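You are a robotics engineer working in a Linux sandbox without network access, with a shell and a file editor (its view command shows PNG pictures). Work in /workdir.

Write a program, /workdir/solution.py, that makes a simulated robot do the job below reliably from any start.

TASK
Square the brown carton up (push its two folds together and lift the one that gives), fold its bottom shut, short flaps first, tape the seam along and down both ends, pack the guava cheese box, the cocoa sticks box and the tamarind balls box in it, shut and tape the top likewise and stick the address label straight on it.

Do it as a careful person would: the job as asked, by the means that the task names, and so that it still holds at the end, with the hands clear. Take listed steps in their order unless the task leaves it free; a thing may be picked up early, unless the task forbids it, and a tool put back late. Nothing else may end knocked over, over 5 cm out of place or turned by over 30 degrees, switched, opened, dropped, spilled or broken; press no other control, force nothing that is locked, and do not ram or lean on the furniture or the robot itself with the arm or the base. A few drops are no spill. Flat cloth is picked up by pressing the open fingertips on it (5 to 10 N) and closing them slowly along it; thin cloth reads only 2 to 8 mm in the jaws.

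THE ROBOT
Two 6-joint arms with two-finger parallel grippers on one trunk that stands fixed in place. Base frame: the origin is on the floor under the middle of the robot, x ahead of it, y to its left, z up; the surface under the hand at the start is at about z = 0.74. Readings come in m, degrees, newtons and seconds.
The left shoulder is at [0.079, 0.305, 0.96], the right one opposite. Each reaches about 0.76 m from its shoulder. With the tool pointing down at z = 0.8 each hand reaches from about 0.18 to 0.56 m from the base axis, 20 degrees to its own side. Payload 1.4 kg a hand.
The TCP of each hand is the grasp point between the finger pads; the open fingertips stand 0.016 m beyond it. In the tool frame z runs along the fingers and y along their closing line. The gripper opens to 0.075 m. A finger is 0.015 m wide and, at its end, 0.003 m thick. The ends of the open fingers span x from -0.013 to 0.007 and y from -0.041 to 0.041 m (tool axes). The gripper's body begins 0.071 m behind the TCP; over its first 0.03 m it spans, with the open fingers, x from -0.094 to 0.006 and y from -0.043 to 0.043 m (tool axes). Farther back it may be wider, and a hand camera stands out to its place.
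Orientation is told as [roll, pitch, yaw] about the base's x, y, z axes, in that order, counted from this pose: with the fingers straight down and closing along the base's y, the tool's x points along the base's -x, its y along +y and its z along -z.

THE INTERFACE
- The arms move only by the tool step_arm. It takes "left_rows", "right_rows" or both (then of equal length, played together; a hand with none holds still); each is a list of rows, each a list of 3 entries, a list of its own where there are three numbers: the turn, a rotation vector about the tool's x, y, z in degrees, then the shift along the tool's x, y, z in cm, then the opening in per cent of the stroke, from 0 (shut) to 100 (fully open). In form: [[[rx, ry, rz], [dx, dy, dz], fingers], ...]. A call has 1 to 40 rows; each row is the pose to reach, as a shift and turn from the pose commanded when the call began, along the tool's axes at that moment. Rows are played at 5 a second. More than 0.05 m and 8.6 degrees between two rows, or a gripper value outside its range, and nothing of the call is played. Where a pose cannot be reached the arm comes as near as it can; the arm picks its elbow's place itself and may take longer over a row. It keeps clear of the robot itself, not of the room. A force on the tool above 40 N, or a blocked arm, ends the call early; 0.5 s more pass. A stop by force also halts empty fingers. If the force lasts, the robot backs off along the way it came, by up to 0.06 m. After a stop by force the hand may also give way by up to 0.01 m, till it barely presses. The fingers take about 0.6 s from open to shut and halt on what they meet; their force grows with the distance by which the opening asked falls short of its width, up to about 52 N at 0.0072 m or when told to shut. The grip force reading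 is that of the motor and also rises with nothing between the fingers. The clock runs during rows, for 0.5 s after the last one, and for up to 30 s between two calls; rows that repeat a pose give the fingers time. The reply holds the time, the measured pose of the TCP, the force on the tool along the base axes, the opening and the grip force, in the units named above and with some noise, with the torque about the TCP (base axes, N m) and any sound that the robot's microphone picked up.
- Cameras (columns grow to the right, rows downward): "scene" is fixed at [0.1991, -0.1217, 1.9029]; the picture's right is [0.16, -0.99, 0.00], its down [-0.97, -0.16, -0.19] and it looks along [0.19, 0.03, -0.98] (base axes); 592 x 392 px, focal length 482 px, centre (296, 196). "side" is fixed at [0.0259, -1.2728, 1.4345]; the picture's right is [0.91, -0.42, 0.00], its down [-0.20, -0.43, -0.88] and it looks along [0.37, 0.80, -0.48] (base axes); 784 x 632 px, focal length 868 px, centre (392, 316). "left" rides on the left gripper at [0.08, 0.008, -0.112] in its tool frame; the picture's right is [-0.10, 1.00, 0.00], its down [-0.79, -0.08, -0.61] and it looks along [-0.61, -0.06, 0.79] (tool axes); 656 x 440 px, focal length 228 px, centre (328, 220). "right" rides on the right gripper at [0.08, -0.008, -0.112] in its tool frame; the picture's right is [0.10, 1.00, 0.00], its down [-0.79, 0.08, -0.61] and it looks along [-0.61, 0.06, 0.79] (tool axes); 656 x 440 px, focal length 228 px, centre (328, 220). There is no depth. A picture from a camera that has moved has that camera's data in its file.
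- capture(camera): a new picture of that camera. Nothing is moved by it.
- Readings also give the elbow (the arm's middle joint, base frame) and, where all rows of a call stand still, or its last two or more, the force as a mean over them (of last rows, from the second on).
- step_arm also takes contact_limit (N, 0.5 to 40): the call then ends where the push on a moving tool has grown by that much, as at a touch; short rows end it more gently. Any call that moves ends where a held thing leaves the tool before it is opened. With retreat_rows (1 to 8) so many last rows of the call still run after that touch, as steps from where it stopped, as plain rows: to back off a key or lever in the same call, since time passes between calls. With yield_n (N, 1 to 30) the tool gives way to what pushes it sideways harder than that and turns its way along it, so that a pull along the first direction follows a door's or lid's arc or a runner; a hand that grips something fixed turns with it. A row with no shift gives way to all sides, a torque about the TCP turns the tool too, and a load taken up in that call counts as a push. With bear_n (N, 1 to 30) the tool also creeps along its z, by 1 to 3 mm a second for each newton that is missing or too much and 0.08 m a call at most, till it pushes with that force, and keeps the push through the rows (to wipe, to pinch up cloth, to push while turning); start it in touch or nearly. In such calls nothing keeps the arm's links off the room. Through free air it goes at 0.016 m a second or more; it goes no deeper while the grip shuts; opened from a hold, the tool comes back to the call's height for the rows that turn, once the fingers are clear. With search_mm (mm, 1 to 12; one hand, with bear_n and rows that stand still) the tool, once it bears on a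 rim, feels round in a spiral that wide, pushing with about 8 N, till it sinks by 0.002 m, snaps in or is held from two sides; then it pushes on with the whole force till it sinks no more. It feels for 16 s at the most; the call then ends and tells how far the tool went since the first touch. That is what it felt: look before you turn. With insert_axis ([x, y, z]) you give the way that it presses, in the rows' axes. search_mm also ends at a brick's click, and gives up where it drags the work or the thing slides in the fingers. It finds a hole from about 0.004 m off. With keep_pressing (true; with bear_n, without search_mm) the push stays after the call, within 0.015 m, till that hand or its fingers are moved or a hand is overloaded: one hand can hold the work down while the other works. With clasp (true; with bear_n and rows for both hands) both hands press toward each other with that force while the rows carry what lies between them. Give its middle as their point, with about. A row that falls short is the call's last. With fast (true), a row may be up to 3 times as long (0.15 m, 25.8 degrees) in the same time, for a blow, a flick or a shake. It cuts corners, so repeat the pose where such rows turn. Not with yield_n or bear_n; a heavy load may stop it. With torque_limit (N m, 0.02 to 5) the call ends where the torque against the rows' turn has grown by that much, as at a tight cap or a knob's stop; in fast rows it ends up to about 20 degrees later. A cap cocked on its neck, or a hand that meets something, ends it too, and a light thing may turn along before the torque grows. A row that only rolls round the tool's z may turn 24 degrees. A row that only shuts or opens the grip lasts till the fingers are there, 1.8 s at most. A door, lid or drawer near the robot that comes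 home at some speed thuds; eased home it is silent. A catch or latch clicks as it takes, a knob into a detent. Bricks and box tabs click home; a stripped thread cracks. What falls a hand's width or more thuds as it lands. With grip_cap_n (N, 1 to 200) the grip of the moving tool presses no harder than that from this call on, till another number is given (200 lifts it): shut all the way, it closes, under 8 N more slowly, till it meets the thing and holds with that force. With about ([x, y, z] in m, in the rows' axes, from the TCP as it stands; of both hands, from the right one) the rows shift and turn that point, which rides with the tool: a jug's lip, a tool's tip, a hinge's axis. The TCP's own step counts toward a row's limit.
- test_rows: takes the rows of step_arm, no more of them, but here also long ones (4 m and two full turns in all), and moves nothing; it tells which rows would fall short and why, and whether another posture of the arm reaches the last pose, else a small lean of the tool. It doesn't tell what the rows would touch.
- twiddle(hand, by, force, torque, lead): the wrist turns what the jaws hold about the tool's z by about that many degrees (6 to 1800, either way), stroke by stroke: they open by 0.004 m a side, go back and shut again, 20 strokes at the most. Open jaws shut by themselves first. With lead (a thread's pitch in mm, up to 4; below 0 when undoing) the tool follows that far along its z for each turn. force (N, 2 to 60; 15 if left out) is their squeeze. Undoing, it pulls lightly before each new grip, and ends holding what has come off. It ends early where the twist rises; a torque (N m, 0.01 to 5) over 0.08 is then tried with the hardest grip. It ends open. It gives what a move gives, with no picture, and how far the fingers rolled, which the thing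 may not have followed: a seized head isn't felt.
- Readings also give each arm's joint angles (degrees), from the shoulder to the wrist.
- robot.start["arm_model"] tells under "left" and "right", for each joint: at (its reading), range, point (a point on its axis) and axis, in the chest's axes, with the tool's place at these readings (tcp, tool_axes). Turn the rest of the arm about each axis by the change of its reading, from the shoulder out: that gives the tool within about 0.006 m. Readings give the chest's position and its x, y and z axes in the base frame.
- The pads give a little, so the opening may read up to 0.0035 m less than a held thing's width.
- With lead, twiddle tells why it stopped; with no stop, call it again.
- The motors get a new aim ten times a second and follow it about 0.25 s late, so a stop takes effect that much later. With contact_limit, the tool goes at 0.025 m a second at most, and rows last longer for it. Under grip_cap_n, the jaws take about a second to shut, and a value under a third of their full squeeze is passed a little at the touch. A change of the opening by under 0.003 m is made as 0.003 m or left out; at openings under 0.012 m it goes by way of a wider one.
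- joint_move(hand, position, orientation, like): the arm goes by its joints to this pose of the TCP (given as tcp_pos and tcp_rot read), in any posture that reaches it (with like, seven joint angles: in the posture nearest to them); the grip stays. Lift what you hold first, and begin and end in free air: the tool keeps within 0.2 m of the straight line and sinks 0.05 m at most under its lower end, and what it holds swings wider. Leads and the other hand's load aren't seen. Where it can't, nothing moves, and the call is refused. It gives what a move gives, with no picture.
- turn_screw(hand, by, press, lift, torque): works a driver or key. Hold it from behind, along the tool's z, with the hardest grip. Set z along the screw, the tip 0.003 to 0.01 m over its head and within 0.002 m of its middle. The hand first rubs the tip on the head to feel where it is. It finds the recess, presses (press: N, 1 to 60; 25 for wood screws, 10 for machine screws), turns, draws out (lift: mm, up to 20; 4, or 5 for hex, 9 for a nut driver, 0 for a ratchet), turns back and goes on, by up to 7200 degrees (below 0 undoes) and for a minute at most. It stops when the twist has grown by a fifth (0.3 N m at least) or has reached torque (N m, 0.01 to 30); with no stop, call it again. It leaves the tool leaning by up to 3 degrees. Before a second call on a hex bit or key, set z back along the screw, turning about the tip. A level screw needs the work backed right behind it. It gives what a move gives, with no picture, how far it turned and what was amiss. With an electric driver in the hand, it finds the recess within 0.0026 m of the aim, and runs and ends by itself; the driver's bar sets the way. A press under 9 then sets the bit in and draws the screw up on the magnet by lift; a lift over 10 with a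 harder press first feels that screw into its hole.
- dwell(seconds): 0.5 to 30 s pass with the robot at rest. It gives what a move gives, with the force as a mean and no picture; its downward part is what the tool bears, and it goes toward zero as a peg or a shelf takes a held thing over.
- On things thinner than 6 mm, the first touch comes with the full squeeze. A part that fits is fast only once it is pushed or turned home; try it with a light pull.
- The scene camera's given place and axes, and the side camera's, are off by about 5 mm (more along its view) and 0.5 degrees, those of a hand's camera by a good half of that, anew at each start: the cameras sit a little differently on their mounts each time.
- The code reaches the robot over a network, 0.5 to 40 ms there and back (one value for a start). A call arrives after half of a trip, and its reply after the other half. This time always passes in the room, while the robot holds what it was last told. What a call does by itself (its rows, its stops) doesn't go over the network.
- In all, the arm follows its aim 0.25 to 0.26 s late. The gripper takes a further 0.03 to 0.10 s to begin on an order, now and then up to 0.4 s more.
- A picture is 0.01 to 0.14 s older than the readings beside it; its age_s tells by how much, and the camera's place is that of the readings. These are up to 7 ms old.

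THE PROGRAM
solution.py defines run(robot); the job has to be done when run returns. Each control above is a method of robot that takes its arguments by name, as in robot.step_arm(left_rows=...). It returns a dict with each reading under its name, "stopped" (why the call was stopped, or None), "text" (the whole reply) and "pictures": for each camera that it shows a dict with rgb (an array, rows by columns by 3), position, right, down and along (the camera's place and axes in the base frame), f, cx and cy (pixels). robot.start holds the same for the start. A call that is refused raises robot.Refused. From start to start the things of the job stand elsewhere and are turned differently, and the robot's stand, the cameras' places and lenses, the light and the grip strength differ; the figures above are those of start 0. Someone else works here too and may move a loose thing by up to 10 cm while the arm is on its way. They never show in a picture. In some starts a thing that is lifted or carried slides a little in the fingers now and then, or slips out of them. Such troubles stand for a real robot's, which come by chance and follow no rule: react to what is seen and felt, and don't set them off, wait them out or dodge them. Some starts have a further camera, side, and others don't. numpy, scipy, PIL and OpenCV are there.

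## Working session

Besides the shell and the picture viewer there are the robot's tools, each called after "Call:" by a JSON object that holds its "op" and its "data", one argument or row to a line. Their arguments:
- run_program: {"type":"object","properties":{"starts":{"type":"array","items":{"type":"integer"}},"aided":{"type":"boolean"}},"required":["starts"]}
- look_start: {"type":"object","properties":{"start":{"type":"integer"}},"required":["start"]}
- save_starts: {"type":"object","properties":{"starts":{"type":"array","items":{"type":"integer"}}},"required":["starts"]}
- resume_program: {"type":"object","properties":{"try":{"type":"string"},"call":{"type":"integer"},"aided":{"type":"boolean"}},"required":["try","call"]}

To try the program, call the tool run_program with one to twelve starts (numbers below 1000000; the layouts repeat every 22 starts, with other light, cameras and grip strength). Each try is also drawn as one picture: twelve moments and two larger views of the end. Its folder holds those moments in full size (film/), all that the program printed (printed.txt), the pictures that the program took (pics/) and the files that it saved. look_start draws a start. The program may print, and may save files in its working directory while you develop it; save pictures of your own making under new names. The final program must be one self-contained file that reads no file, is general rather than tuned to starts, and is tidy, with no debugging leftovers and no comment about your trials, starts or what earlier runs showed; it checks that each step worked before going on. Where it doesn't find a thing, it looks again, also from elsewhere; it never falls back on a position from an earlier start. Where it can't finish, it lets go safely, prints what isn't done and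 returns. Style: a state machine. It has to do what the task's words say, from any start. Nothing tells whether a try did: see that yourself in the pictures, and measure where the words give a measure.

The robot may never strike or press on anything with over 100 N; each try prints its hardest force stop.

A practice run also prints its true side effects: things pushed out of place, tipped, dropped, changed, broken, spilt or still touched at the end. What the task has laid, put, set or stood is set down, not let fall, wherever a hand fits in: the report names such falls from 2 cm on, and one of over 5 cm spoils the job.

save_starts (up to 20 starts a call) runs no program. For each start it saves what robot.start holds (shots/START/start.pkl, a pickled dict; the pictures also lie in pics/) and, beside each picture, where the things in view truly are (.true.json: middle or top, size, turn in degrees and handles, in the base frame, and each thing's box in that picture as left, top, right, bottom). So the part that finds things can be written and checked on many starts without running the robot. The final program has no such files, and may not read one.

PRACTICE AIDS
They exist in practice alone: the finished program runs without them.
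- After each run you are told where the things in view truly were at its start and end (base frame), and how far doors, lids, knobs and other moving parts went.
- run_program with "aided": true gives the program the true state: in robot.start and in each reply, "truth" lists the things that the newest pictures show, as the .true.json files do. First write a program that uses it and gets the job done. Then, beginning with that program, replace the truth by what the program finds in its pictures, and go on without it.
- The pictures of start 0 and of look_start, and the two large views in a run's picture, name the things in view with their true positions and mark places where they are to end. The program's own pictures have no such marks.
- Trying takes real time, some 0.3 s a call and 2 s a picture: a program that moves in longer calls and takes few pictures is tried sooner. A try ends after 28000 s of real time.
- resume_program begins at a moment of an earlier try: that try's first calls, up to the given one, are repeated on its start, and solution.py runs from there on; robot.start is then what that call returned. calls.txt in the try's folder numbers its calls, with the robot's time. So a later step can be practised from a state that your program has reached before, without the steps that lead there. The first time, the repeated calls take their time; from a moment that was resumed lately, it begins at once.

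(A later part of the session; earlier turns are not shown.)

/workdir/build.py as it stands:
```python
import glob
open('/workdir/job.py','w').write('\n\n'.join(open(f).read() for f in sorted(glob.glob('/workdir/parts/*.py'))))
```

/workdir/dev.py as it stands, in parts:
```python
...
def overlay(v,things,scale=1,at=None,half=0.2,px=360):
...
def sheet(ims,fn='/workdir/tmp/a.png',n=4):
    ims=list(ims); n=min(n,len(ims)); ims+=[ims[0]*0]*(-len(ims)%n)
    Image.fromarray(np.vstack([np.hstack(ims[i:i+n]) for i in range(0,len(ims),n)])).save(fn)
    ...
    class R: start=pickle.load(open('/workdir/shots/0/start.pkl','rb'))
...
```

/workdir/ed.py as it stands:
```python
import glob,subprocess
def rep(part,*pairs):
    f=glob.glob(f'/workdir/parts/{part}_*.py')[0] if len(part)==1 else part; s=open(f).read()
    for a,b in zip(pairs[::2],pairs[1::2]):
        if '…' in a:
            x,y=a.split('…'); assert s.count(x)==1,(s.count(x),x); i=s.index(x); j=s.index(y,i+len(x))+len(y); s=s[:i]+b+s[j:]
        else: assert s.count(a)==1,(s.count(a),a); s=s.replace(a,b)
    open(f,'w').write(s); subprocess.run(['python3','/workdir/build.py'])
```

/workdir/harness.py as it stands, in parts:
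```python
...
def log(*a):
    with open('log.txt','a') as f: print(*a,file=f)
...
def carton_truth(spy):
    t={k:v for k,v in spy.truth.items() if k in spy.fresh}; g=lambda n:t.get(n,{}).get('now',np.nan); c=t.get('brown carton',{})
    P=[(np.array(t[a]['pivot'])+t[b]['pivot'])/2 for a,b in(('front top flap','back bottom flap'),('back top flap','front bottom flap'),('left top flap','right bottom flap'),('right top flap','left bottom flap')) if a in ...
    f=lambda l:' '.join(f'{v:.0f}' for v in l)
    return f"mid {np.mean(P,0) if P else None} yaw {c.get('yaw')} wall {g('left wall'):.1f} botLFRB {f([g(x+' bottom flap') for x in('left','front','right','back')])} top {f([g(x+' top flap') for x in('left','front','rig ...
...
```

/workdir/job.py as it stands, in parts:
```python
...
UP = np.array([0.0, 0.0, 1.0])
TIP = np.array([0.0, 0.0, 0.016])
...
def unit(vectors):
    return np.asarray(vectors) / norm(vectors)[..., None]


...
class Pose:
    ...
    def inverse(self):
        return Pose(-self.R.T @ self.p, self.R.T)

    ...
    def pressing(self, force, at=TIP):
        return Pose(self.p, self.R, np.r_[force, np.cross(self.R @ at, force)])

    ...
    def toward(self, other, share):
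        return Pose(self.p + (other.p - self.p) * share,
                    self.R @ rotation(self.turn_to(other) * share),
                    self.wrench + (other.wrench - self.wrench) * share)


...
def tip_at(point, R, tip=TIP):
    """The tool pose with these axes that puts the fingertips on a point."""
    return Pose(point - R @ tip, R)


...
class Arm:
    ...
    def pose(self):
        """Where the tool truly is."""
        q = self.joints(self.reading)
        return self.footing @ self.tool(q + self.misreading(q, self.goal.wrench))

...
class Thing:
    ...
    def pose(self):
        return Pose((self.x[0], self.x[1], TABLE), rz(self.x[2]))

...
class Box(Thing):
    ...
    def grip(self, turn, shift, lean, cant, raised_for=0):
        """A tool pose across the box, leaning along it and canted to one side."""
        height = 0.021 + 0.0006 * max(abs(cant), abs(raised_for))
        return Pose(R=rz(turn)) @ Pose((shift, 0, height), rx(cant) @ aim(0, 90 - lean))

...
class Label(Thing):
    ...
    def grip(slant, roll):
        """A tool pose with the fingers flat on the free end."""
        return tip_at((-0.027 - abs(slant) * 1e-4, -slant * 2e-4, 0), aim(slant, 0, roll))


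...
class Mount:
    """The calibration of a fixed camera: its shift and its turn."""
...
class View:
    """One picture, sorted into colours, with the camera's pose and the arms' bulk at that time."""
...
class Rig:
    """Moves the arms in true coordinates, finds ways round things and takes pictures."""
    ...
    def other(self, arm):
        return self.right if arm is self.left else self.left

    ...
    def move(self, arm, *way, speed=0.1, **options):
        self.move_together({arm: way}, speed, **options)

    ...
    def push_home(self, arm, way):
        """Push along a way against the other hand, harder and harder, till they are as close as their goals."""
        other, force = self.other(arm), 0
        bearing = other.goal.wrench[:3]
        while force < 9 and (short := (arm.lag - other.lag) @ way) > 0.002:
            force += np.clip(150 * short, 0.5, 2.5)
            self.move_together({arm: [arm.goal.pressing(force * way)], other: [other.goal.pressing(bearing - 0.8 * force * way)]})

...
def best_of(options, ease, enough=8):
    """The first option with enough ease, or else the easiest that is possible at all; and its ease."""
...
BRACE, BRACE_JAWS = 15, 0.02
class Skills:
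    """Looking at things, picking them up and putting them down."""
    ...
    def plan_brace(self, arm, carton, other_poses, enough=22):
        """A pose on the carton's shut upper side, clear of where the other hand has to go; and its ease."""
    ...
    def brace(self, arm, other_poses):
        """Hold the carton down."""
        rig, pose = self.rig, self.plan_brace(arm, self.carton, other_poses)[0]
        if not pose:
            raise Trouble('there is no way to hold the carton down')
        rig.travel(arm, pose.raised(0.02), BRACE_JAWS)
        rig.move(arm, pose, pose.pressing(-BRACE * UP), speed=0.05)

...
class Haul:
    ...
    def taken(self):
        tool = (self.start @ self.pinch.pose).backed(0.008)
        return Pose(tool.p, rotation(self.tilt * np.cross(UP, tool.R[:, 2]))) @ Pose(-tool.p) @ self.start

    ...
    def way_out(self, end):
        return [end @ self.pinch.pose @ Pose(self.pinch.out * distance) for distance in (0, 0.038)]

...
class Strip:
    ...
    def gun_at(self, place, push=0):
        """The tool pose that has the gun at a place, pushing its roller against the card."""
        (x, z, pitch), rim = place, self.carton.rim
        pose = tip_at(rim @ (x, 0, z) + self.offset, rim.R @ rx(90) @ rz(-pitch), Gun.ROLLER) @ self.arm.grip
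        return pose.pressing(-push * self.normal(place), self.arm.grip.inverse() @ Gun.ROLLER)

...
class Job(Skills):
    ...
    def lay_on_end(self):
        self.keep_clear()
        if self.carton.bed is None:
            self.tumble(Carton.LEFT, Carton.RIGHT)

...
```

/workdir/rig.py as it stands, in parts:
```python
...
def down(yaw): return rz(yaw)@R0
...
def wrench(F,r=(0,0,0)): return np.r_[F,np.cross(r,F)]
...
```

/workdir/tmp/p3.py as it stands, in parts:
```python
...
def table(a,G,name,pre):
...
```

```bash
cd /workdir; S=25 N=999 W=210 ./G 119 | sed -n '/lay the carton/,$p' | grep -v "While\|TROUB" | head -14; S=26 N=999 W=210 ./G 119 | sed -n '/lay the carton/,$p' | grep -v "While\|TROUB" | head -7; sed -n 364,376p runs/119_start25/calls.txt | tr '\n' ';' | sed 's/ s step_arm//g'; ls runs/119_start25/im/*p.png runs/119_start26/im/*p.png; cat M | head -12
```

```text
[359] t=575 lay the carton on its end
 [364] brown .68 [.427 -.116] -85.9 | [.43 -.118 .862] -87.0 w_ b 90 90 90 90 top 0 -1 -0 2
 [379] peek trouble [.434 -.107 .861] -87.0 w89.8 b 90 90 90 90 top 0 -3 1 _ l err [2 9 1] F [-4 13 23] r err [4 -8 -10] F [-0 -15 2]
[387] t=652 lay the carton on its end
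 [392] brown .86 [.431 -.087] -91.9 | [.433 -.089 .861] -93.0 w89.8 b 90 90 90 90 top 0 -1 1 _
 again: the brown carton has moved
[392] t=682 lay the carton on its end
 [396] brown .69 [.432 -.088] -92.8 | [.433 -.089 .861] -93.0 w89.8 b 90 90 90 90 top 0 -1 1 _
 [411] peek trouble [.441 -.077 .861] -93.0 w89.8 b 90 90 90 90 top 0 -5 1 _ l err [5 10 1] F [-3 12 23] r err [2 -7 -8] F [-0 -15 -0]
[419] t=761 lay the carton on its end
 [424] brown .92 [.439 -.059] -98.7 | [.441 -.061 .861] -99.0 w89.8 b 90 90 90 90 top -0 -1 1 _
 again: the brown carton has moved
[424] t=792 lay the carton on its end
 [428] brown .69 [.439 -.06] -98.9 | [.441 -.061 .861] -99.0 w89.8 b 90 90 90 90 top -0 -1 1 _
[374] t=590 lay the carton on its end
 [379] brown .72 [.431 -.115] -84.8 | [.431 -.115 .862] -85.0 w_ b 90 90 90 90 top -0 -1 0 2
 [394] peek trouble [.436 -.105 .861] -85.0 w89.8 b 90 90 90 90 top -0 -4 1 _ l err [2 8 1] F [-2 10 25] r err [5 -7 -10] F [0 -14 1]
[402] t=662 lay the carton on its end
 [407] brown .76 [.434 -.102] -85.0 | [.434 -.102 .862] -86.0 w_ b 90 90 90 90 top -0 -1 1 1
 [437] brown .94 [.391 -.115] 149.6 | [.388 -.117 .849] 149.0 w89.9 b 90 90 90 90 top 1 -1 2 1
 shape .92 [.391 -.115] 150 91 1 1 1 -2 90 89 89 89
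364 605.7 s capture;365 614.2;366 617.4;367 620.1;368 621.1;369 622.0;370 623.4;371 624.5;372 625.6;373 626.8;374 628.0;375 629.1;376 629.1 s capture;runs/119_start25/im/0379p.png
runs/119_start25/im/0411p.png
runs/119_start25/im/0443p.png
runs/119_start26/im/0394p.png
#!/usr/bin/env python3
# M run:n,n,... [run:n,...]  -> packs the harness pictures into tmp/a.png
import sys,glob
from PIL import Image,ImageDraw
ims=[]
for a in sys.argv[1:]:
    r,ns=a.split(':')
    for n in ns.split(','):
        for f in sorted(glob.glob(f'/workdir/runs/{r.replace("_","_start")}/im/'+(f'{int(n):04d}*.png' if n.isdigit() else f'*{n}.png'))):
            im=Image.open(f); ImageDraw.Draw(im).text((3,3),r+':'+f.split('/')[-1][:-4],fill=(255,255,0)); ims.append(im)
x=y=h=0; P=[]
for im in ims:
```

```bash
cd /workdir; cat > exp.py <<'E'
from dev import *
from harness import carton_truth
def run(j,log,save):
    ims=[]; spy=j.rig.robot; rig=j.rig; a=j.right
    def see(tag):
        at=a.pose@TIP
        for c in('side','right'):
            if c!='side' or j.has_side: ims.append(overlay(View(spy.capture(camera=c)['pictures'][c],a if c=='right' else Mount(),rig.arms,{}),[],at=at,half=0.07,px=250))
        spy.capture(camera='scene')
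        log(tag,(j.carton.pose.inverse()@at*1e3).round(),(j.carton.pose.inverse()@(a.goal@TIP)*1e3).round(),a.force.round(),carton_truth(spy)[:36],(j.left.lag*1e3).round(),j.carton.pose.R.T@a.goal.R[:,2])
    ci=Skills.close_in
    def close_in(s,ways,speed=0.05):
        r,t=ways[a]; ci(s,{a:[r,r]}); see('ready')
        for u in (0.4,0.7,1): rig.move(a,r.toward(t,u),speed=0.05); see(u)
    def pinch(s,arm): see('home'); raise Trouble
    Skills.close_in=close_in; Skills.pinch=pinch
    try: j.lay_on_end()
    except Trouble: sheet(ims[::2]+ims[1::2] if j.has_side else ims,'im/x.png',n=5)
E
EXP=1 ./R 119_start25 359
```

```text
/workdir/runs/119_start25/st/359.pkl
```

Call:
{"op": "resume_program", "data": {
  "try": "119_start25",
  "call": 359,
  "aided": true
}}

```text
start 25: the program ran to its end; ended at 629 s after 33 calls; force stops 0; side effects: parcel right top is still touched; parcel front bottom is still touched; picture: runs/120_start25/film.png
truly, at the start (base frame, m): brown carton middle [0.505, -0.149, 0.742], turned -78.0 degrees; guava cheese box middle [0.475, 0.258, 0.756], turned -82.0 degrees; brown carton inside top [0.461, -0.158, 0.813], turned -78.0 degrees; cocoa sticks box middle [0.666, 0.059, 0.758], turned -1.0 degrees; tamarind balls box middle [0.498, 0.073, 0.759], turned -19.0 degrees; address label middle [0.684, 0.173, 0.815], turned -79.0 degrees; brown carton front bottom flap middle [0.421, -0.167, 0.742], turned to 0.0 degrees (shut 90.0, open 0.0); brown carton left bottom flap middle [0.417, -0.132, 0.748], turned to 0.0 degrees (shut 90.0, open 0.0); brown carton back bottom flap middle [0.451, -0.304, 0.751], turned to 0.0 degrees (shut 90.0, open 0.0); brown carton right bottom flap middle [0.462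, -0.337, 0.744], turned to -0.0 degrees (shut 90.0, open 0.0); brown carton left wall middle [0.498, -0.114, 0.748], turned to 2.0 degrees (shut 90.0, open 0.0); brown carton back wall middle [0.535, -0.285, 0.751], turned to 178.0 degrees (shut 90.0, open 0.0); brown carton right wall middle [0.543, -0.32, 0.744], turned to 2.0 degrees (shut 90.0, open 0.0); brown carton left top flap middle [0.578, -0.097, 0.748], turned to 0.0 degrees (shut 90.0, open 0.0); brown carton front top flap middle [0.589, -0.13, 0.742], turned to 0.0 degrees (shut 90.0, open 0.0); brown carton back top flap middle [0.619, -0.267, 0.751], turned to 0.0 degrees (shut 90.0, open 0.0)
truly, at the end (base frame, m): brown carton middle [0.363, -0.112, 0.861], turned -87.0 degrees; guava cheese box middle [0.475, 0.258, 0.756], turned -82.0 degrees; brown carton inside top [0.434, -0.108, 0.906], turned -87.0 degrees; cocoa sticks box middle [0.35, 0.235, 0.758], turned -90.0 degrees; tamarind balls box middle [0.352, 0.119, 0.759], turned 0.0 degrees; address label middle [0.684, 0.173, 0.815], turned -79.0 degrees; brown carton left bottom flap middle [0.43, -0.037, 0.908], turned to 90.0 degrees (shut 90.0, open 0.0); brown carton right top flap middle [0.441, -0.213, 0.779], turned to 2.7 degrees (shut 90.0, open 0.0); brown carton front bottom flap middle [0.398, -0.11, 0.912], turned to 90.3 degrees (shut 90.0, open 0.0); brown carton left wall middle [0.428, -0.002, 0.861], turned to 89.8 degrees (shut 90.0, open 0.0); brown carton right wall middle [0.441, -0.215, 0.861], turned to 89.8 degrees (shut 90.0, open 0.0); brown carton back bottom flap middle [0.471, -0.106, 0.912], turned to 90.2 degrees (shut 90.0, open 0.0); brown carton front top flap middle [0.36, -0.112, 0.775], turned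 to -3.8 degrees (shut 90.0, open 0.0); brown carton right bottom flap middle [0.439, -0.179, 0.908], turned to 90.0 degrees (shut 90.0, open 0.0); brown carton back wall middle [0.506, -0.104, 0.861], turned to 90.2 degrees (shut 90.0, open 0.0); brown carton left top flap middle [0.428, -0.002, 0.779], turned to 0.0 degrees (shut 90.0, open 0.0)
truly, parts that move: brown carton front bottom flap turns from 90 (shut) to 0 (open) degrees: 0 at the start, 0 to 90.4 on the way, 90.3 at the end; brown carton left bottom flap turns from 90 (shut) to 0 (open) degrees: 0 at the start, 0 to 95.6 on the way, 90 at the end; brown carton back bottom flap turns from 90 (shut) to 0 (open) degrees: 0 at the start, -2.3 to 90.3 on the way, 90.2 at the end; brown carton right bottom flap turns from 90 (shut) to 0 (open) degrees: -0 at the start, -0 to 97.1 on the way, 90 at the end; brown carton left wall turns from 90 (shut) to 0 (open) degrees: 2 at the start, 2 to 135 on the way, 89.8 at the end; brown carton back wall turns from 90 (shut) to 0 (open) degrees: 178 at the start, 45 to 178 on the way, 90.2 at the end; brown carton right wall turns from 90 (shut) to 0 (open) degrees: 2 at the start, 2 to 135 on the way, 89.8 at the end; brown carton left top flap turns from 90 (shut) to 0 (open) degrees: 0 at the start, 0 to 0 on the way, 0 at the end
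```

```bash
cd /workdir; cat runs/120_start25/log.txt | cut -c1-200
```

```text
  [364] brown  0.70 [ 0.427 -0.117] -86.1 | mid [ 0.43  -0.118  0.862] yaw -87.0 wall nan botLFRB 90 90 90 90 top 0 -1 -0 2
ready [116. -72.  28.] [116. -72.  28.] [ 2. -2. -3.] mid [ 0.431 -0.118  0.861] yaw -87.0 [ 1. -0. -1.] [-0.719 -0.002 -0.695]
0.4 [109. -68.  24.] [104. -72.  28.] [ 2. -8. -2.] mid [ 0.431 -0.118  0.861] yaw -87.0 [ 1. -1. -1.] [-0.719 -0.002 -0.695]
0.7 [107. -65.  18.] [ 95. -72.  28.] [ -0. -13.   0.] mid [ 0.432 -0.117  0.861] yaw -87.0 [ 0. -1. -1.] [-0.719 -0.002 -0.695]
1 [ 98. -66.  16.] [ 86. -72.  28.] [  2. -13.  -4.] mid [ 0.434 -0.109  0.861] yaw -87.0 [-1. -7.  1.] [-0.719 -0.002 -0.695]
home [ 98. -66.  16.] [ 86. -72.  28.] [ -1. -17.   0.] mid [ 0.435 -0.108  0.861] yaw -87.0 [-2. -8. -0.] [-0.719 -0.002 -0.695]
```

View /workdir/runs/120_start25/im/x.png

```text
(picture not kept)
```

```bash
cd /workdir; sed -n '/^class Carton/,$p' parts/c_things.py; grep -n "class Solids" -A22 parts/a_geometry.py
```

```text
class Carton(Thing):
    """The carton, standing with its seam along x or lying on one of its walls, the bed.

    x holds the place and the yaw, the angle between the front and the left wall, and the angles
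    by which the four upper and the four lower flaps are folded in. Of a lying carton, the upper
    flaps are those toward -y.
    """

    LENGTH, WIDTH, HEIGHT, FLAP, CARD = 0.21, 0.14, 0.101, 0.0713, 0.0036
    LEFT, FRONT, RIGHT, BACK = range(4)

    def __init__(self):
        super().__init__('brown carton', {'card': 1, 'orange': 0.8})
        self.x = np.r_[0, 0, 0, 2.0, np.zeros(8)]
        self.sigma = np.r_[self.sigma, np.zeros(9)]
        self.bed, self.filled = self.FRONT, False

    @property
    def corner(self):
        return self.x[3]

    @property
    def upper(self):
        return self.x[4:8]

    @property
    def lower(self):
        return self.x[8:]

    def stance(self):
        """The frame in the middle of the four walls, seen from the carton's place on the table."""
        if self.bed is not None:
            frame = self.wall(self.bed)[0]
            return Pose((0, 0, self.CARD / 2 - frame.p @ frame.R[:, 0]), rx(90) @ rz(90) @ frame.R.T)
        legs = self.FLAP * np.cos(np.radians(self.lower[1::2])).max()
        return Pose((0, 0, self.HEIGHT / 2 + max(legs, self.CARD)))

    @property
    def middle(self):
        return self.pose @ self.stance()

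    @property
    def balls(self):
        return lattice(self.shape().min((0, 1)), self.shape().max((0, 1)), 0.04)

    @property
    def rim(self):
        return self.middle @ Pose(self.HEIGHT / 2 * UP)

    @property
    def roof(self):
        """The frame over the carton's place, as high as its walls reach."""
        return self.pose.raised(self.shape()[::3, :, 2].max())

    @property
    def base(self):
        """The middle of the wall that a lying carton rests on."""
        return self.pose @ Pose((-self.WIDTH / 2 * cos_sin(self.corner)[0], 0, 0))

    def shear(self, corner):
        """Note that the lying carton's walls have been swung to this angle."""
        self.put(self.base @ Pose((self.WIDTH / 2 * cos_sin(corner)[0], 0, 0)))
        self.x[3] = corner

    @classmethod
    def made_up(cls, place, bed):
        """A squared carton that lies on a wall, or else stands open on its shut bottom."""
        carton = cls()
        carton.x[3], carton.lower[:], carton.bed = 90, 90 * (bed is None), bed
        return carton.at(place)

    def at(self, place):
        """The carton as it is, but on another place."""
        moved = copy.deepcopy(self)
        moved.put(place)
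        return moved

    def tumbled(self, bed):
        """The carton stood up, or else laid on a wall with its lower flaps named the upper ones."""
        after = copy.deepcopy(self)
        after.bed = bed
        if self.bed is None and bed is not None:
            after.x[3:] = 180 - self.corner, *self.lower[[0, 3, 2, 1]], *self.upper[[0, 3, 2, 1]]
        return after

    def name_sides(self, yaw):
        """Name the walls of the standing carton so that its yaw comes nearest to this one."""
        if abs(nearest(self.x[2], yaw, 360) - yaw) > 90:
            self.x[4:] = *np.roll(self.upper, 2), *np.roll(self.lower, 2)
        self.x[2] = nearest(self.x[2], yaw)

    def wall(self, k):
        """A wall's frame (x inward, z along the tube) in the middle's, and its half sizes."""
        c, s = cos_sin(self.corner)
        sign = 1 if k in (self.RIGHT, self.BACK) else -1
        if k % 2:
            frame = Pose(sign * self.WIDTH / 2 * np.array([c, s, 0]), rz(90 * k))
            halves = self.LENGTH / 2, self.HEIGHT / 2
        else:
            frame = Pose((sign * self.LENGTH / 2, 0, 0), rz(90 * k + self.corner - 90))
            halves = self.WIDTH / 2, self.HEIGHT / 2 - self.CARD
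        return frame @ Pose((-self.CARD / 2, 0, 0)), *halves

    def flap(self, k, angle):
        """The frame of an upper flap at an angle: on its hinge, x inward, z toward its edge."""
        frame, _, height = self.wall(k)
        return self.middle @ frame @ Pose(height * UP, ry(angle))

    def shape(self):
        stance, half, parts = self.stance(), self.CARD / 2, []
        for k in range(4):
            frame, width, height = self.wall(k)
            frame = stance @ frame
            flap = block((-half, 0.002 - width, 0), (half, width - 0.002, self.FLAP))
            parts += [frame @ block((-half, -width - half, -height), (half, width + half, height)),
                      frame @ Pose(height * UP, ry(self.upper[k])) @ flap,
                      frame @ Pose(-height * UP, ry(180 - self.lower[k])) @ flap]
        return np.array(parts)
164:class Solids:
165-    """Cuboids to keep clear of."""
166-
167-    def __init__(self, blocks):
168-        blocks = np.asarray(blocks)
169-        edges = blocks[:, [4, 2, 1]] - blocks[:, :1]
170-        self.axes, self.half = unit(edges), norm(edges) / 2
171-        self.origin = np.einsum('bij,bj->bi', self.axes, blocks.mean(1))
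172-
173-    def gaps(self, balls):
174-        local = (balls[:, :3] @ self.axes.reshape(-1, 3).T).reshape(len(balls), -1, 3)
175-        beyond = np.abs(local - self.origin) - self.half
176-        distance = norm(np.maximum(beyond, 0)) + np.minimum(beyond.max(2), 0)
177-        return distance.min(1) - balls[:, 3]
178-
179-    def gap(self, balls):
180-        return self.gaps(balls).min()
```

```bash
cd /workdir; cat > _t.py <<'E'
from ed import rep
rep('g','def plan_brace(self, arm, carton, other_poses, enough=22):','def plan_brace(self, arm, carton, other_poses, offsets=(-0.01, -0.04, 0.04), enough=22):',
'''        return best_of((tip_at(roof @ (arm.side * x, y, 0)…ease, enough)
''','''        return best_of((tip_at(roof @ (x, y, 0), aim(arm.side * azimuth, dip, arm.side * roll))
                        for x in offsets for y in (0, -0.03, -0.045, 0.03) for roll in (-40, -20, -60, 45)
                        for azimuth in (*range(-30, -106, -15), -15) for dip in (56, 62, 48, 40)), ease, enough)
''','''    def brace(self, arm, other_poses):
        """Hold the carton down."""
        rig, pose = self.rig, self.plan_brace(arm, self.carton, other_poses)[0]''','''    def brace(self, arm, other_poses, **where):
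        """Hold the carton down."""
        rig, pose = self.rig, self.plan_brace(arm, self.carton, other_poses, **where)[0]''','''            after = haul.pinch.carton.at(place)
            return self.plan_brace(self.rig.other(haul.arm), after, haul.way_out(after.middle), 8)[1] if haul.pinch.by_end else math.inf
''','''            after, helper = haul.pinch.carton.at(place), self.rig.other(haul.arm)
            return self.plan_brace(helper, after, haul.way_out(after.middle), enough=8)[1] if haul.pinch.by_end else math.inf
''')
rep('h','''            self.brace(helper, [ready, taken])
''','''            # One finger swings a short flap in, which therefore must not be pressed on to the table.
            far_end = -np.sign((carton.pose.inverse() @ taken.p)[0])
            self.brace(helper, [ready, taken], offsets=far_end * np.array([0.085, 0.06, 0.03]))
''','''        self.brace(left, [right.goal] + [strip.gun_at(place, strip.PUSH) for place in strip.DOWN_WALL])
''','''        self.brace(left, [right.goal] + [strip.gun_at(place, strip.PUSH) for place in strip.DOWN_WALL],
                   offsets=(-0.01, -0.04, -0.07, 0.04))
''')
rep('f','bearing - 0.8 * force * way','bearing - 0.5 * force * way - 0.7 * force * UP')
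E
python3 _t.py
```

```text
(no output)
```

Call:
{"op": "resume_program", "data": {
  "try": "119_start25",
  "call": 359,
  "aided": true
}}

```text
start 25: the program ran to its end; ended at 627 s after 33 calls; force stops 0; side effects: parcel right top is still touched; parcel front bottom is still touched; picture: runs/121_start25/film.png
truly, at the start (base frame, m): brown carton middle [0.505, -0.149, 0.742], turned -78.0 degrees; guava cheese box middle [0.475, 0.258, 0.756], turned -82.0 degrees; brown carton inside top [0.461, -0.158, 0.813], turned -78.0 degrees; cocoa sticks box middle [0.666, 0.059, 0.758], turned -1.0 degrees; tamarind balls box middle [0.498, 0.073, 0.759], turned -19.0 degrees; address label middle [0.684, 0.173, 0.815], turned -79.0 degrees; brown carton front bottom flap middle [0.421, -0.167, 0.742], turned to 0.0 degrees (shut 90.0, open 0.0); brown carton left bottom flap middle [0.417, -0.132, 0.748], turned to 0.0 degrees (shut 90.0, open 0.0); brown carton back bottom flap middle [0.451, -0.304, 0.751], turned to 0.0 degrees (shut 90.0, open 0.0); brown carton right bottom flap middle [0.462, -0.337, 0.744], turned to -0.0 degrees (shut 90.0, open 0.0); brown carton left wall middle [0.498, -0.114, 0.748], turned to 2.0 degrees (shut 90.0, open 0.0); brown carton back wall middle [0.535, -0.285, 0.751], turned to 178.0 degrees (shut 90.0, open 0.0); brown carton right wall middle [0.543, -0.32, 0.744], turned to 2.0 degrees (shut 90.0, open 0.0); brown carton left top flap middle [0.578, -0.097, 0.748], turned to 0.0 degrees (shut 90.0, open 0.0); brown carton front top flap middle [0.589, -0.13, 0.742], turned to 0.0 degrees (shut 90.0, open 0.0); brown carton back top flap middle [0.619, -0.267, 0.751], turned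 to 0.0 degrees (shut 90.0, open 0.0)
truly, at the end (base frame, m): brown carton middle [0.364, -0.111, 0.861], turned -87.0 degrees; guava cheese box middle [0.475, 0.258, 0.756], turned -82.0 degrees; brown carton inside top [0.436, -0.107, 0.906], turned -87.0 degrees; cocoa sticks box middle [0.35, 0.235, 0.758], turned -90.0 degrees; tamarind balls box middle [0.352, 0.119, 0.759], turned 0.0 degrees; address label middle [0.684, 0.173, 0.815], turned -79.0 degrees; brown carton left bottom flap middle [0.432, -0.036, 0.908], turned to 90.0 degrees (shut 90.0, open 0.0); brown carton right top flap middle [0.442, -0.212, 0.779], turned to 2.7 degrees (shut 90.0, open 0.0); brown carton left wall middle [0.43, 0.0, 0.861], turned to 89.8 degrees (shut 90.0, open 0.0); brown carton front bottom flap middle [0.4, -0.109, 0.912], turned to 90.3 degrees (shut 90.0, open 0.0); brown carton right wall middle [0.442, -0.214, 0.861], turned to 89.8 degrees (shut 90.0, open 0.0); brown carton front top flap middle [0.361, -0.111, 0.775], turned to -5.0 degrees (shut 90.0, open 0.0); brown carton back bottom flap middle [0.472, -0.105, 0.912], turned to 90.2 degrees (shut 90.0, open 0.0); brown carton left top flap middle [0.43, 0.0, 0.779], turned to 0.0 degrees (shut 90.0, open 0.0); brown carton right bottom flap middle [0.44, -0.178, 0.908], turned to 90.0 degrees (shut 90.0, open 0.0); brown carton back wall middle [0.508, -0.103, 0.861], turned to 90.2 degrees (shut 90.0, open 0.0)
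truly, parts that move: brown carton front bottom flap turns from 90 (shut) to 0 (open) degrees: 0 at the start, 0 to 90.3 on the way, 90.3 at the end; brown carton left bottom flap turns from 90 (shut) to 0 (open) degrees: 0 at the start, 0 to 90 on the way, 90 at the end; brown carton back bottom flap turns from 90 (shut) to 0 (open) degrees: 0 at the start, 0 to 90.3 on the way, 90.2 at the end; brown carton right bottom flap turns from 90 (shut) to 0 (open) degrees: -0 at the start, -0 to 90 on the way, 90 at the end; brown carton left wall turns from 90 (shut) to 0 (open) degrees: 2 at the start, 2 to 89.8 on the way, 89.8 at the end; brown carton back wall turns from 90 (shut) to 0 (open) degrees: 178 at the start, 90.2 to 178 on the way, 90.2 at the end; brown carton right wall turns from 90 (shut) to 0 (open) degrees: 2 at the start, 2 to 89.8 on the way, 89.8 at the end; brown carton left top flap turns from 90 (shut) to 0 (open) degrees: 0 at the start, 0 to 0 on the way, 0 at the end
```

```bash
cd /workdir; cat runs/121_start25/log.txt | cut -c1-200
```

```text
  [364] brown  0.70 [ 0.428 -0.117] -86.1 | mid [ 0.43  -0.118  0.861] yaw -87.0 wall 89.8 botLFRB 90 90 90 90 top 0 -1 -0 nan
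ready [116. -71.  28.] [116. -72.  28.] [-1. -0.  0.] mid [ 0.433 -0.118  0.861] yaw -87.0 [-1. -1. -1.] [-0.719 -0.002 -0.695]
0.4 [109. -68.  24.] [104. -72.  28.] [ 1. -8. -3.] mid [ 0.433 -0.118  0.861] yaw -87.0 [-1. -1. -1.] [-0.719 -0.002 -0.695]
0.7 [105. -65.  19.] [ 95. -72.  28.] [  4. -12.  -3.] mid [ 0.434 -0.115  0.861] yaw -87.0 [-1. -3. -0.] [-0.719 -0.002 -0.695]
1 [ 97. -66.  17.] [ 86. -72.  28.] [  3. -13.  -3.] mid [ 0.436 -0.108  0.861] yaw -87.0 [-2. -9.  1.] [-0.719 -0.002 -0.695]
home [ 96. -66.  17.] [ 86. -72.  28.] [  2. -20.  -4.] mid [ 0.436 -0.107  0.861] yaw -87.0 [-3. -9.  2.] [-0.719 -0.002 -0.695]
```

```bash
cd /workdir; grep -h -A1 "lay the carton on its end" runs/1{04,08,19}_*/log.txt | grep -o "top .*" | tr '\n' ';'; cat > _t.py <<'E'
from ed import rep
rep('h','''        if haul.pinch.by_end:
            # One finger…            rig.push_home(arm, unit(taken.p - ready.p))
''','''        if haul.pinch.by_end:
            self.wedge_in(arm, ready, taken)
        else:
            self.close_in({arm: [ready, taken]})
''')
rep('g','''    def release(self, arm):''','''    def wedge_in(self, arm, ready, taken):
        """Hold the carton down, and push the jaws over the end of a long flap that it stands on.

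        One finger has to swing the short flap in. That catches on a long flap which leans inward,
        and comes free as the carton is swayed.
        """
        rig, helper, way = self.rig, self.rig.other(arm), unit(taken.p - ready.p)
        self.brace(helper, [ready, taken])
        held, across = helper.goal, self.carton.pose.R[:, 1]
        self.close_in({arm: [ready, ready.toward(taken, 0.65)]})
        for sway in (-3, 3, -5, 5):
            if (arm.lag - helper.lag) @ way > 0.007:
                rig.move(arm, ready.toward(taken, 0.3))
                rig.move(helper, held.pressing(sway * across - BRACE * UP))
                rig.move(helper, held)
                rig.move(arm, ready.toward(taken, 0.65))
        rig.move(arm, taken, speed=0.05)
        rig.push_home(arm, way)

    def release(self, arm):''')
rep('f','bearing - 0.5 * force * way - 0.7 * force * UP','bearing - 0.8 * force * way')
E
python3 _t.py; cat > exp.py <<'E'
from dev import *
from harness import carton_truth
def run(j,log,save):
    spy=j.rig.robot; rig=j.rig; a=j.right; mt=Rig.move_together
    def move(rig,ways,*r,**k):
        mt(rig,ways,*r,**k)
        if any(t.name=='wedge_in' for t in traceback.extract_stack()):
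            for c in ('scene','left','right'): spy.capture(camera=c)
            s=carton_truth(spy); log((a.lag*1e3).round(),a.force.round(),(j.left.lag*1e3).round(),j.left.goal.wrench[0].round(),s[:26],s[s.index('top'):])
    Rig.move_together=move
    def pinch(s,arm): rig.grip(arm,0); log(arm.opening); raise Trouble
    Skills.pinch=pinch
    try: j.lay_on_end()
    except Trouble: pass
E
```

```text
top 0 -1 -0 2;top -0 -1 0 2;top 0 -1 -0 1;top 0 -1 -0 2;top shut; tape the top; put the tape gun back; take the label; stick the label on;top shut; tape the top; put the tape gun back; take the label; stick the label on;top 0 -1 -0 2;top nan -1 2 nan;top nan -1 2 nan;top nan -1 1 nan;top nan -1 1 1;top 0 -1 -0 2;top 0 -1 0 2;top 0 -1 1 nan;top 0 -1 1 nan;top nan -1 1 nan;top nan -1 1 nan;top nan -1 2 nan;top shut; tape the top; put the tape gun back; take the label; stick the label on;top 0 -1 -0 1;top 0 -1 -0 2;top 0 -1 -0 2;top 0 -1 1 nan;top 0 -1 1 nan;top -0 -1 1 nan;top -0 -1 1 nan;top -0 -1 1 nan;top shut; tape the top; put the tape gun back; take the label; stick the label on;top -0 -1 0 2;top -0 -1 1 1;top -0 -1 0 2;top 0 -1 -0 1;top 0 -1 -0 2;
```

Call:
{"op": "resume_program", "data": {
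  "try": "119_start25",
  "call": 359,
  "aided": true
}}

```text
start 25: the program ran to its end; ended at 598 s after 2 calls; force stops 0; side effects: none; picture: runs/122_start25/film.png
truly, at the start (base frame, m): brown carton middle [0.505, -0.149, 0.742], turned -78.0 degrees; guava cheese box middle [0.475, 0.258, 0.756], turned -82.0 degrees; brown carton inside top [0.461, -0.158, 0.813], turned -78.0 degrees; cocoa sticks box middle [0.666, 0.059, 0.758], turned -1.0 degrees; tamarind balls box middle [0.498, 0.073, 0.759], turned -19.0 degrees; address label middle [0.684, 0.173, 0.815], turned -79.0 degrees; brown carton front bottom flap middle [0.421, -0.167, 0.742], turned to 0.0 degrees (shut 90.0, open 0.0); brown carton left bottom flap middle [0.417, -0.132, 0.748], turned to 0.0 degrees (shut 90.0, open 0.0); brown carton back bottom flap middle [0.451, -0.304, 0.751], turned to 0.0 degrees (shut 90.0, open 0.0); brown carton right bottom flap middle [0.462, -0.337, 0.744], turned to -0.0 degrees (shut 90.0, open 0.0); brown carton left wall middle [0.498, -0.114, 0.748], turned to 2.0 degrees (shut 90.0, open 0.0); brown carton back wall middle [0.535, -0.285, 0.751], turned to 178.0 degrees (shut 90.0, open 0.0); brown carton right wall middle [0.543, -0.32, 0.744], turned to 2.0 degrees (shut 90.0, open 0.0); brown carton left top flap middle [0.578, -0.097, 0.748], turned to 0.0 degrees (shut 90.0, open 0.0); brown carton front top flap middle [0.589, -0.13, 0.742], turned to 0.0 degrees (shut 90.0, open 0.0); brown carton back top flap middle [0.619, -0.267, 0.751], turned to 0.0 degrees (shut 90.0, open 0.0)
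truly, at the end (base frame, m): brown carton middle [0.358, -0.122, 0.861], turned -87.0 degrees; guava cheese box middle [0.475, 0.258, 0.756], turned -82.0 degrees; brown carton inside top [0.43, -0.118, 0.906], turned -87.0 degrees; cocoa sticks box middle [0.35, 0.235, 0.758], turned -90.0 degrees; tamarind balls box middle [0.352, 0.119, 0.759], turned 0.0 degrees; address label middle [0.684, 0.173, 0.815], turned -79.0 degrees; brown carton right wall middle [0.437, -0.225, 0.861], turned to 89.8 degrees (shut 90.0, open 0.0); brown carton right top flap middle [0.436, -0.225, 0.779], turned to -0.0 degrees (shut 90.0, open 0.0); red tape gun middle [0.471, -0.566, 0.769], turned 34.0 degrees; brown carton right bottom flap middle [0.434, -0.189, 0.908], turned to 90.0 degrees (shut 90.0, open 0.0); brown carton back wall middle [0.502, -0.114, 0.861], turned to 90.2 degrees (shut 90.0, open 0.0); brown carton back bottom flap middle [0.466, -0.116, 0.912], turned to 90.3 degrees (shut 90.0, open 0.0); brown carton front bottom flap middle [0.394, -0.12, 0.912], turned to 90.3 degrees (shut 90.0, open 0.0); brown carton front top flap middle [0.358, -0.122, 0.775], turned to -0.9 degrees (shut 90.0, open 0.0); brown carton left bottom flap middle [0.426, -0.047, 0.908], turned to 90.0 degrees (shut 90.0, open 0.0); brown carton left wall middle [0.424, -0.011, 0.861], turned to 89.8 degrees (shut 90.0, open 0.0)
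truly, parts that move: brown carton front bottom flap turns from 90 (shut) to 0 (open) degrees: 0 at the start, 0 to 90.3 on the way, 90.3 at the end; brown carton left bottom flap turns from 90 (shut) to 0 (open) degrees: 0 at the start, 0 to 90 on the way, 90 at the end; brown carton back bottom flap turns from 90 (shut) to 0 (open) degrees: 0 at the start, 0 to 90.3 on the way, 90.3 at the end; brown carton right bottom flap turns from 90 (shut) to 0 (open) degrees: -0 at the start, -0 to 90 on the way, 90 at the end; brown carton left wall turns from 90 (shut) to 0 (open) degrees: 2 at the start, 2 to 89.8 on the way, 89.8 at the end; brown carton back wall turns from 90 (shut) to 0 (open) degrees: 178 at the start, 90.2 to 178 on the way, 90.2 at the end; brown carton right wall turns from 90 (shut) to 0 (open) degrees: 2 at the start, 2 to 89.8 on the way, 89.8 at the end; brown carton left top flap turns from 90 (shut) to 0 (open) degrees: 0 at the start, 0 to 0 on the way, 0 at the end
```

```bash
cd /workdir; cat runs/122_start25/log.txt | cut -c1-200
```

```text
ose, jaws[arm])
    ~~~~~~~~~~~~~~~^^^^^^^^^^^^^^^^^^^^^^
  File "/workdir/job.py", line 1084, in travel
    self.move(arm, *way[:len(way) // 2], speed=0.2)
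    ~~~~~~~~~^^^^^^^^^^^^^^^^^^^^^^^^^^^^^^^^^^^^^^
  File "/workdir/job.py", line 1046, in move
    self.move_together({arm: way}, speed, **options)
    ~~~~~~~~~~~~~~~~~~^^^^^^^^^^^^^^^^^^^^^^^^^^^^^^
  File "/workdir/exp.py", line 7, in move
    if any(t.name=='wedge_in' for t in traceback.extract_stack()):
                                       ^^^^^^^^^
NameError: name 'traceback' is not defined. Did you forget to import 'traceback'?
```

```bash
cd /workdir && ls && cat cfg.json && cat exp.py && wc -l parts/*.py job.py
```

```text
D
G
L
M
R
T
__pycache__
_t.py
_t2.py
body.py
build.py
cfg.json
crop.py
dev.py
dry.py
ed.py
exp.py
feas.py
harness.py
job.py
kin.py
lay
layout.py
map.py
mklay.py
mont.py
parts
pics
rig.py
runs
shots
solution.py
start0
stub.py
syn
tmp
vis.py
{"resume": "/workdir/runs/119_start25/st/359.pkl", "state": "", "stop": "", "exp": "1", "step": {}, "cams": ["side"]}from dev import *
from harness import carton_truth
def run(j,log,save):
    spy=j.rig.robot; rig=j.rig; a=j.right; mt=Rig.move_together
    def move(rig,ways,*r,**k):
        mt(rig,ways,*r,**k)
        if any(t.name=='wedge_in' for t in traceback.extract_stack()):
            for c in ('scene','left','right'): spy.capture(camera=c)
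            s=carton_truth(spy); log((a.lag*1e3).round(),a.force.round(),(j.left.lag*1e3).round(),j.left.goal.wrench[0].round(),s[:26],s[s.index('top'):])
    Rig.move_together=move
    def pinch(s,arm): rig.grip(arm,0); log(arm.opening); raise Trouble
    Skills.pinch=pinch
    try: j.lay_on_end()
    except Trouble: pass
   180 parts/a_geometry.py
   157 parts/b_arm.py
   226 parts/c_things.py
   260 parts/d_vision.py
   137 parts/e_world.py
   230 parts/f_rig.py
   477 parts/g_skills.py
   705 parts/h_job.py
  2386 job.py
  4758 total
```

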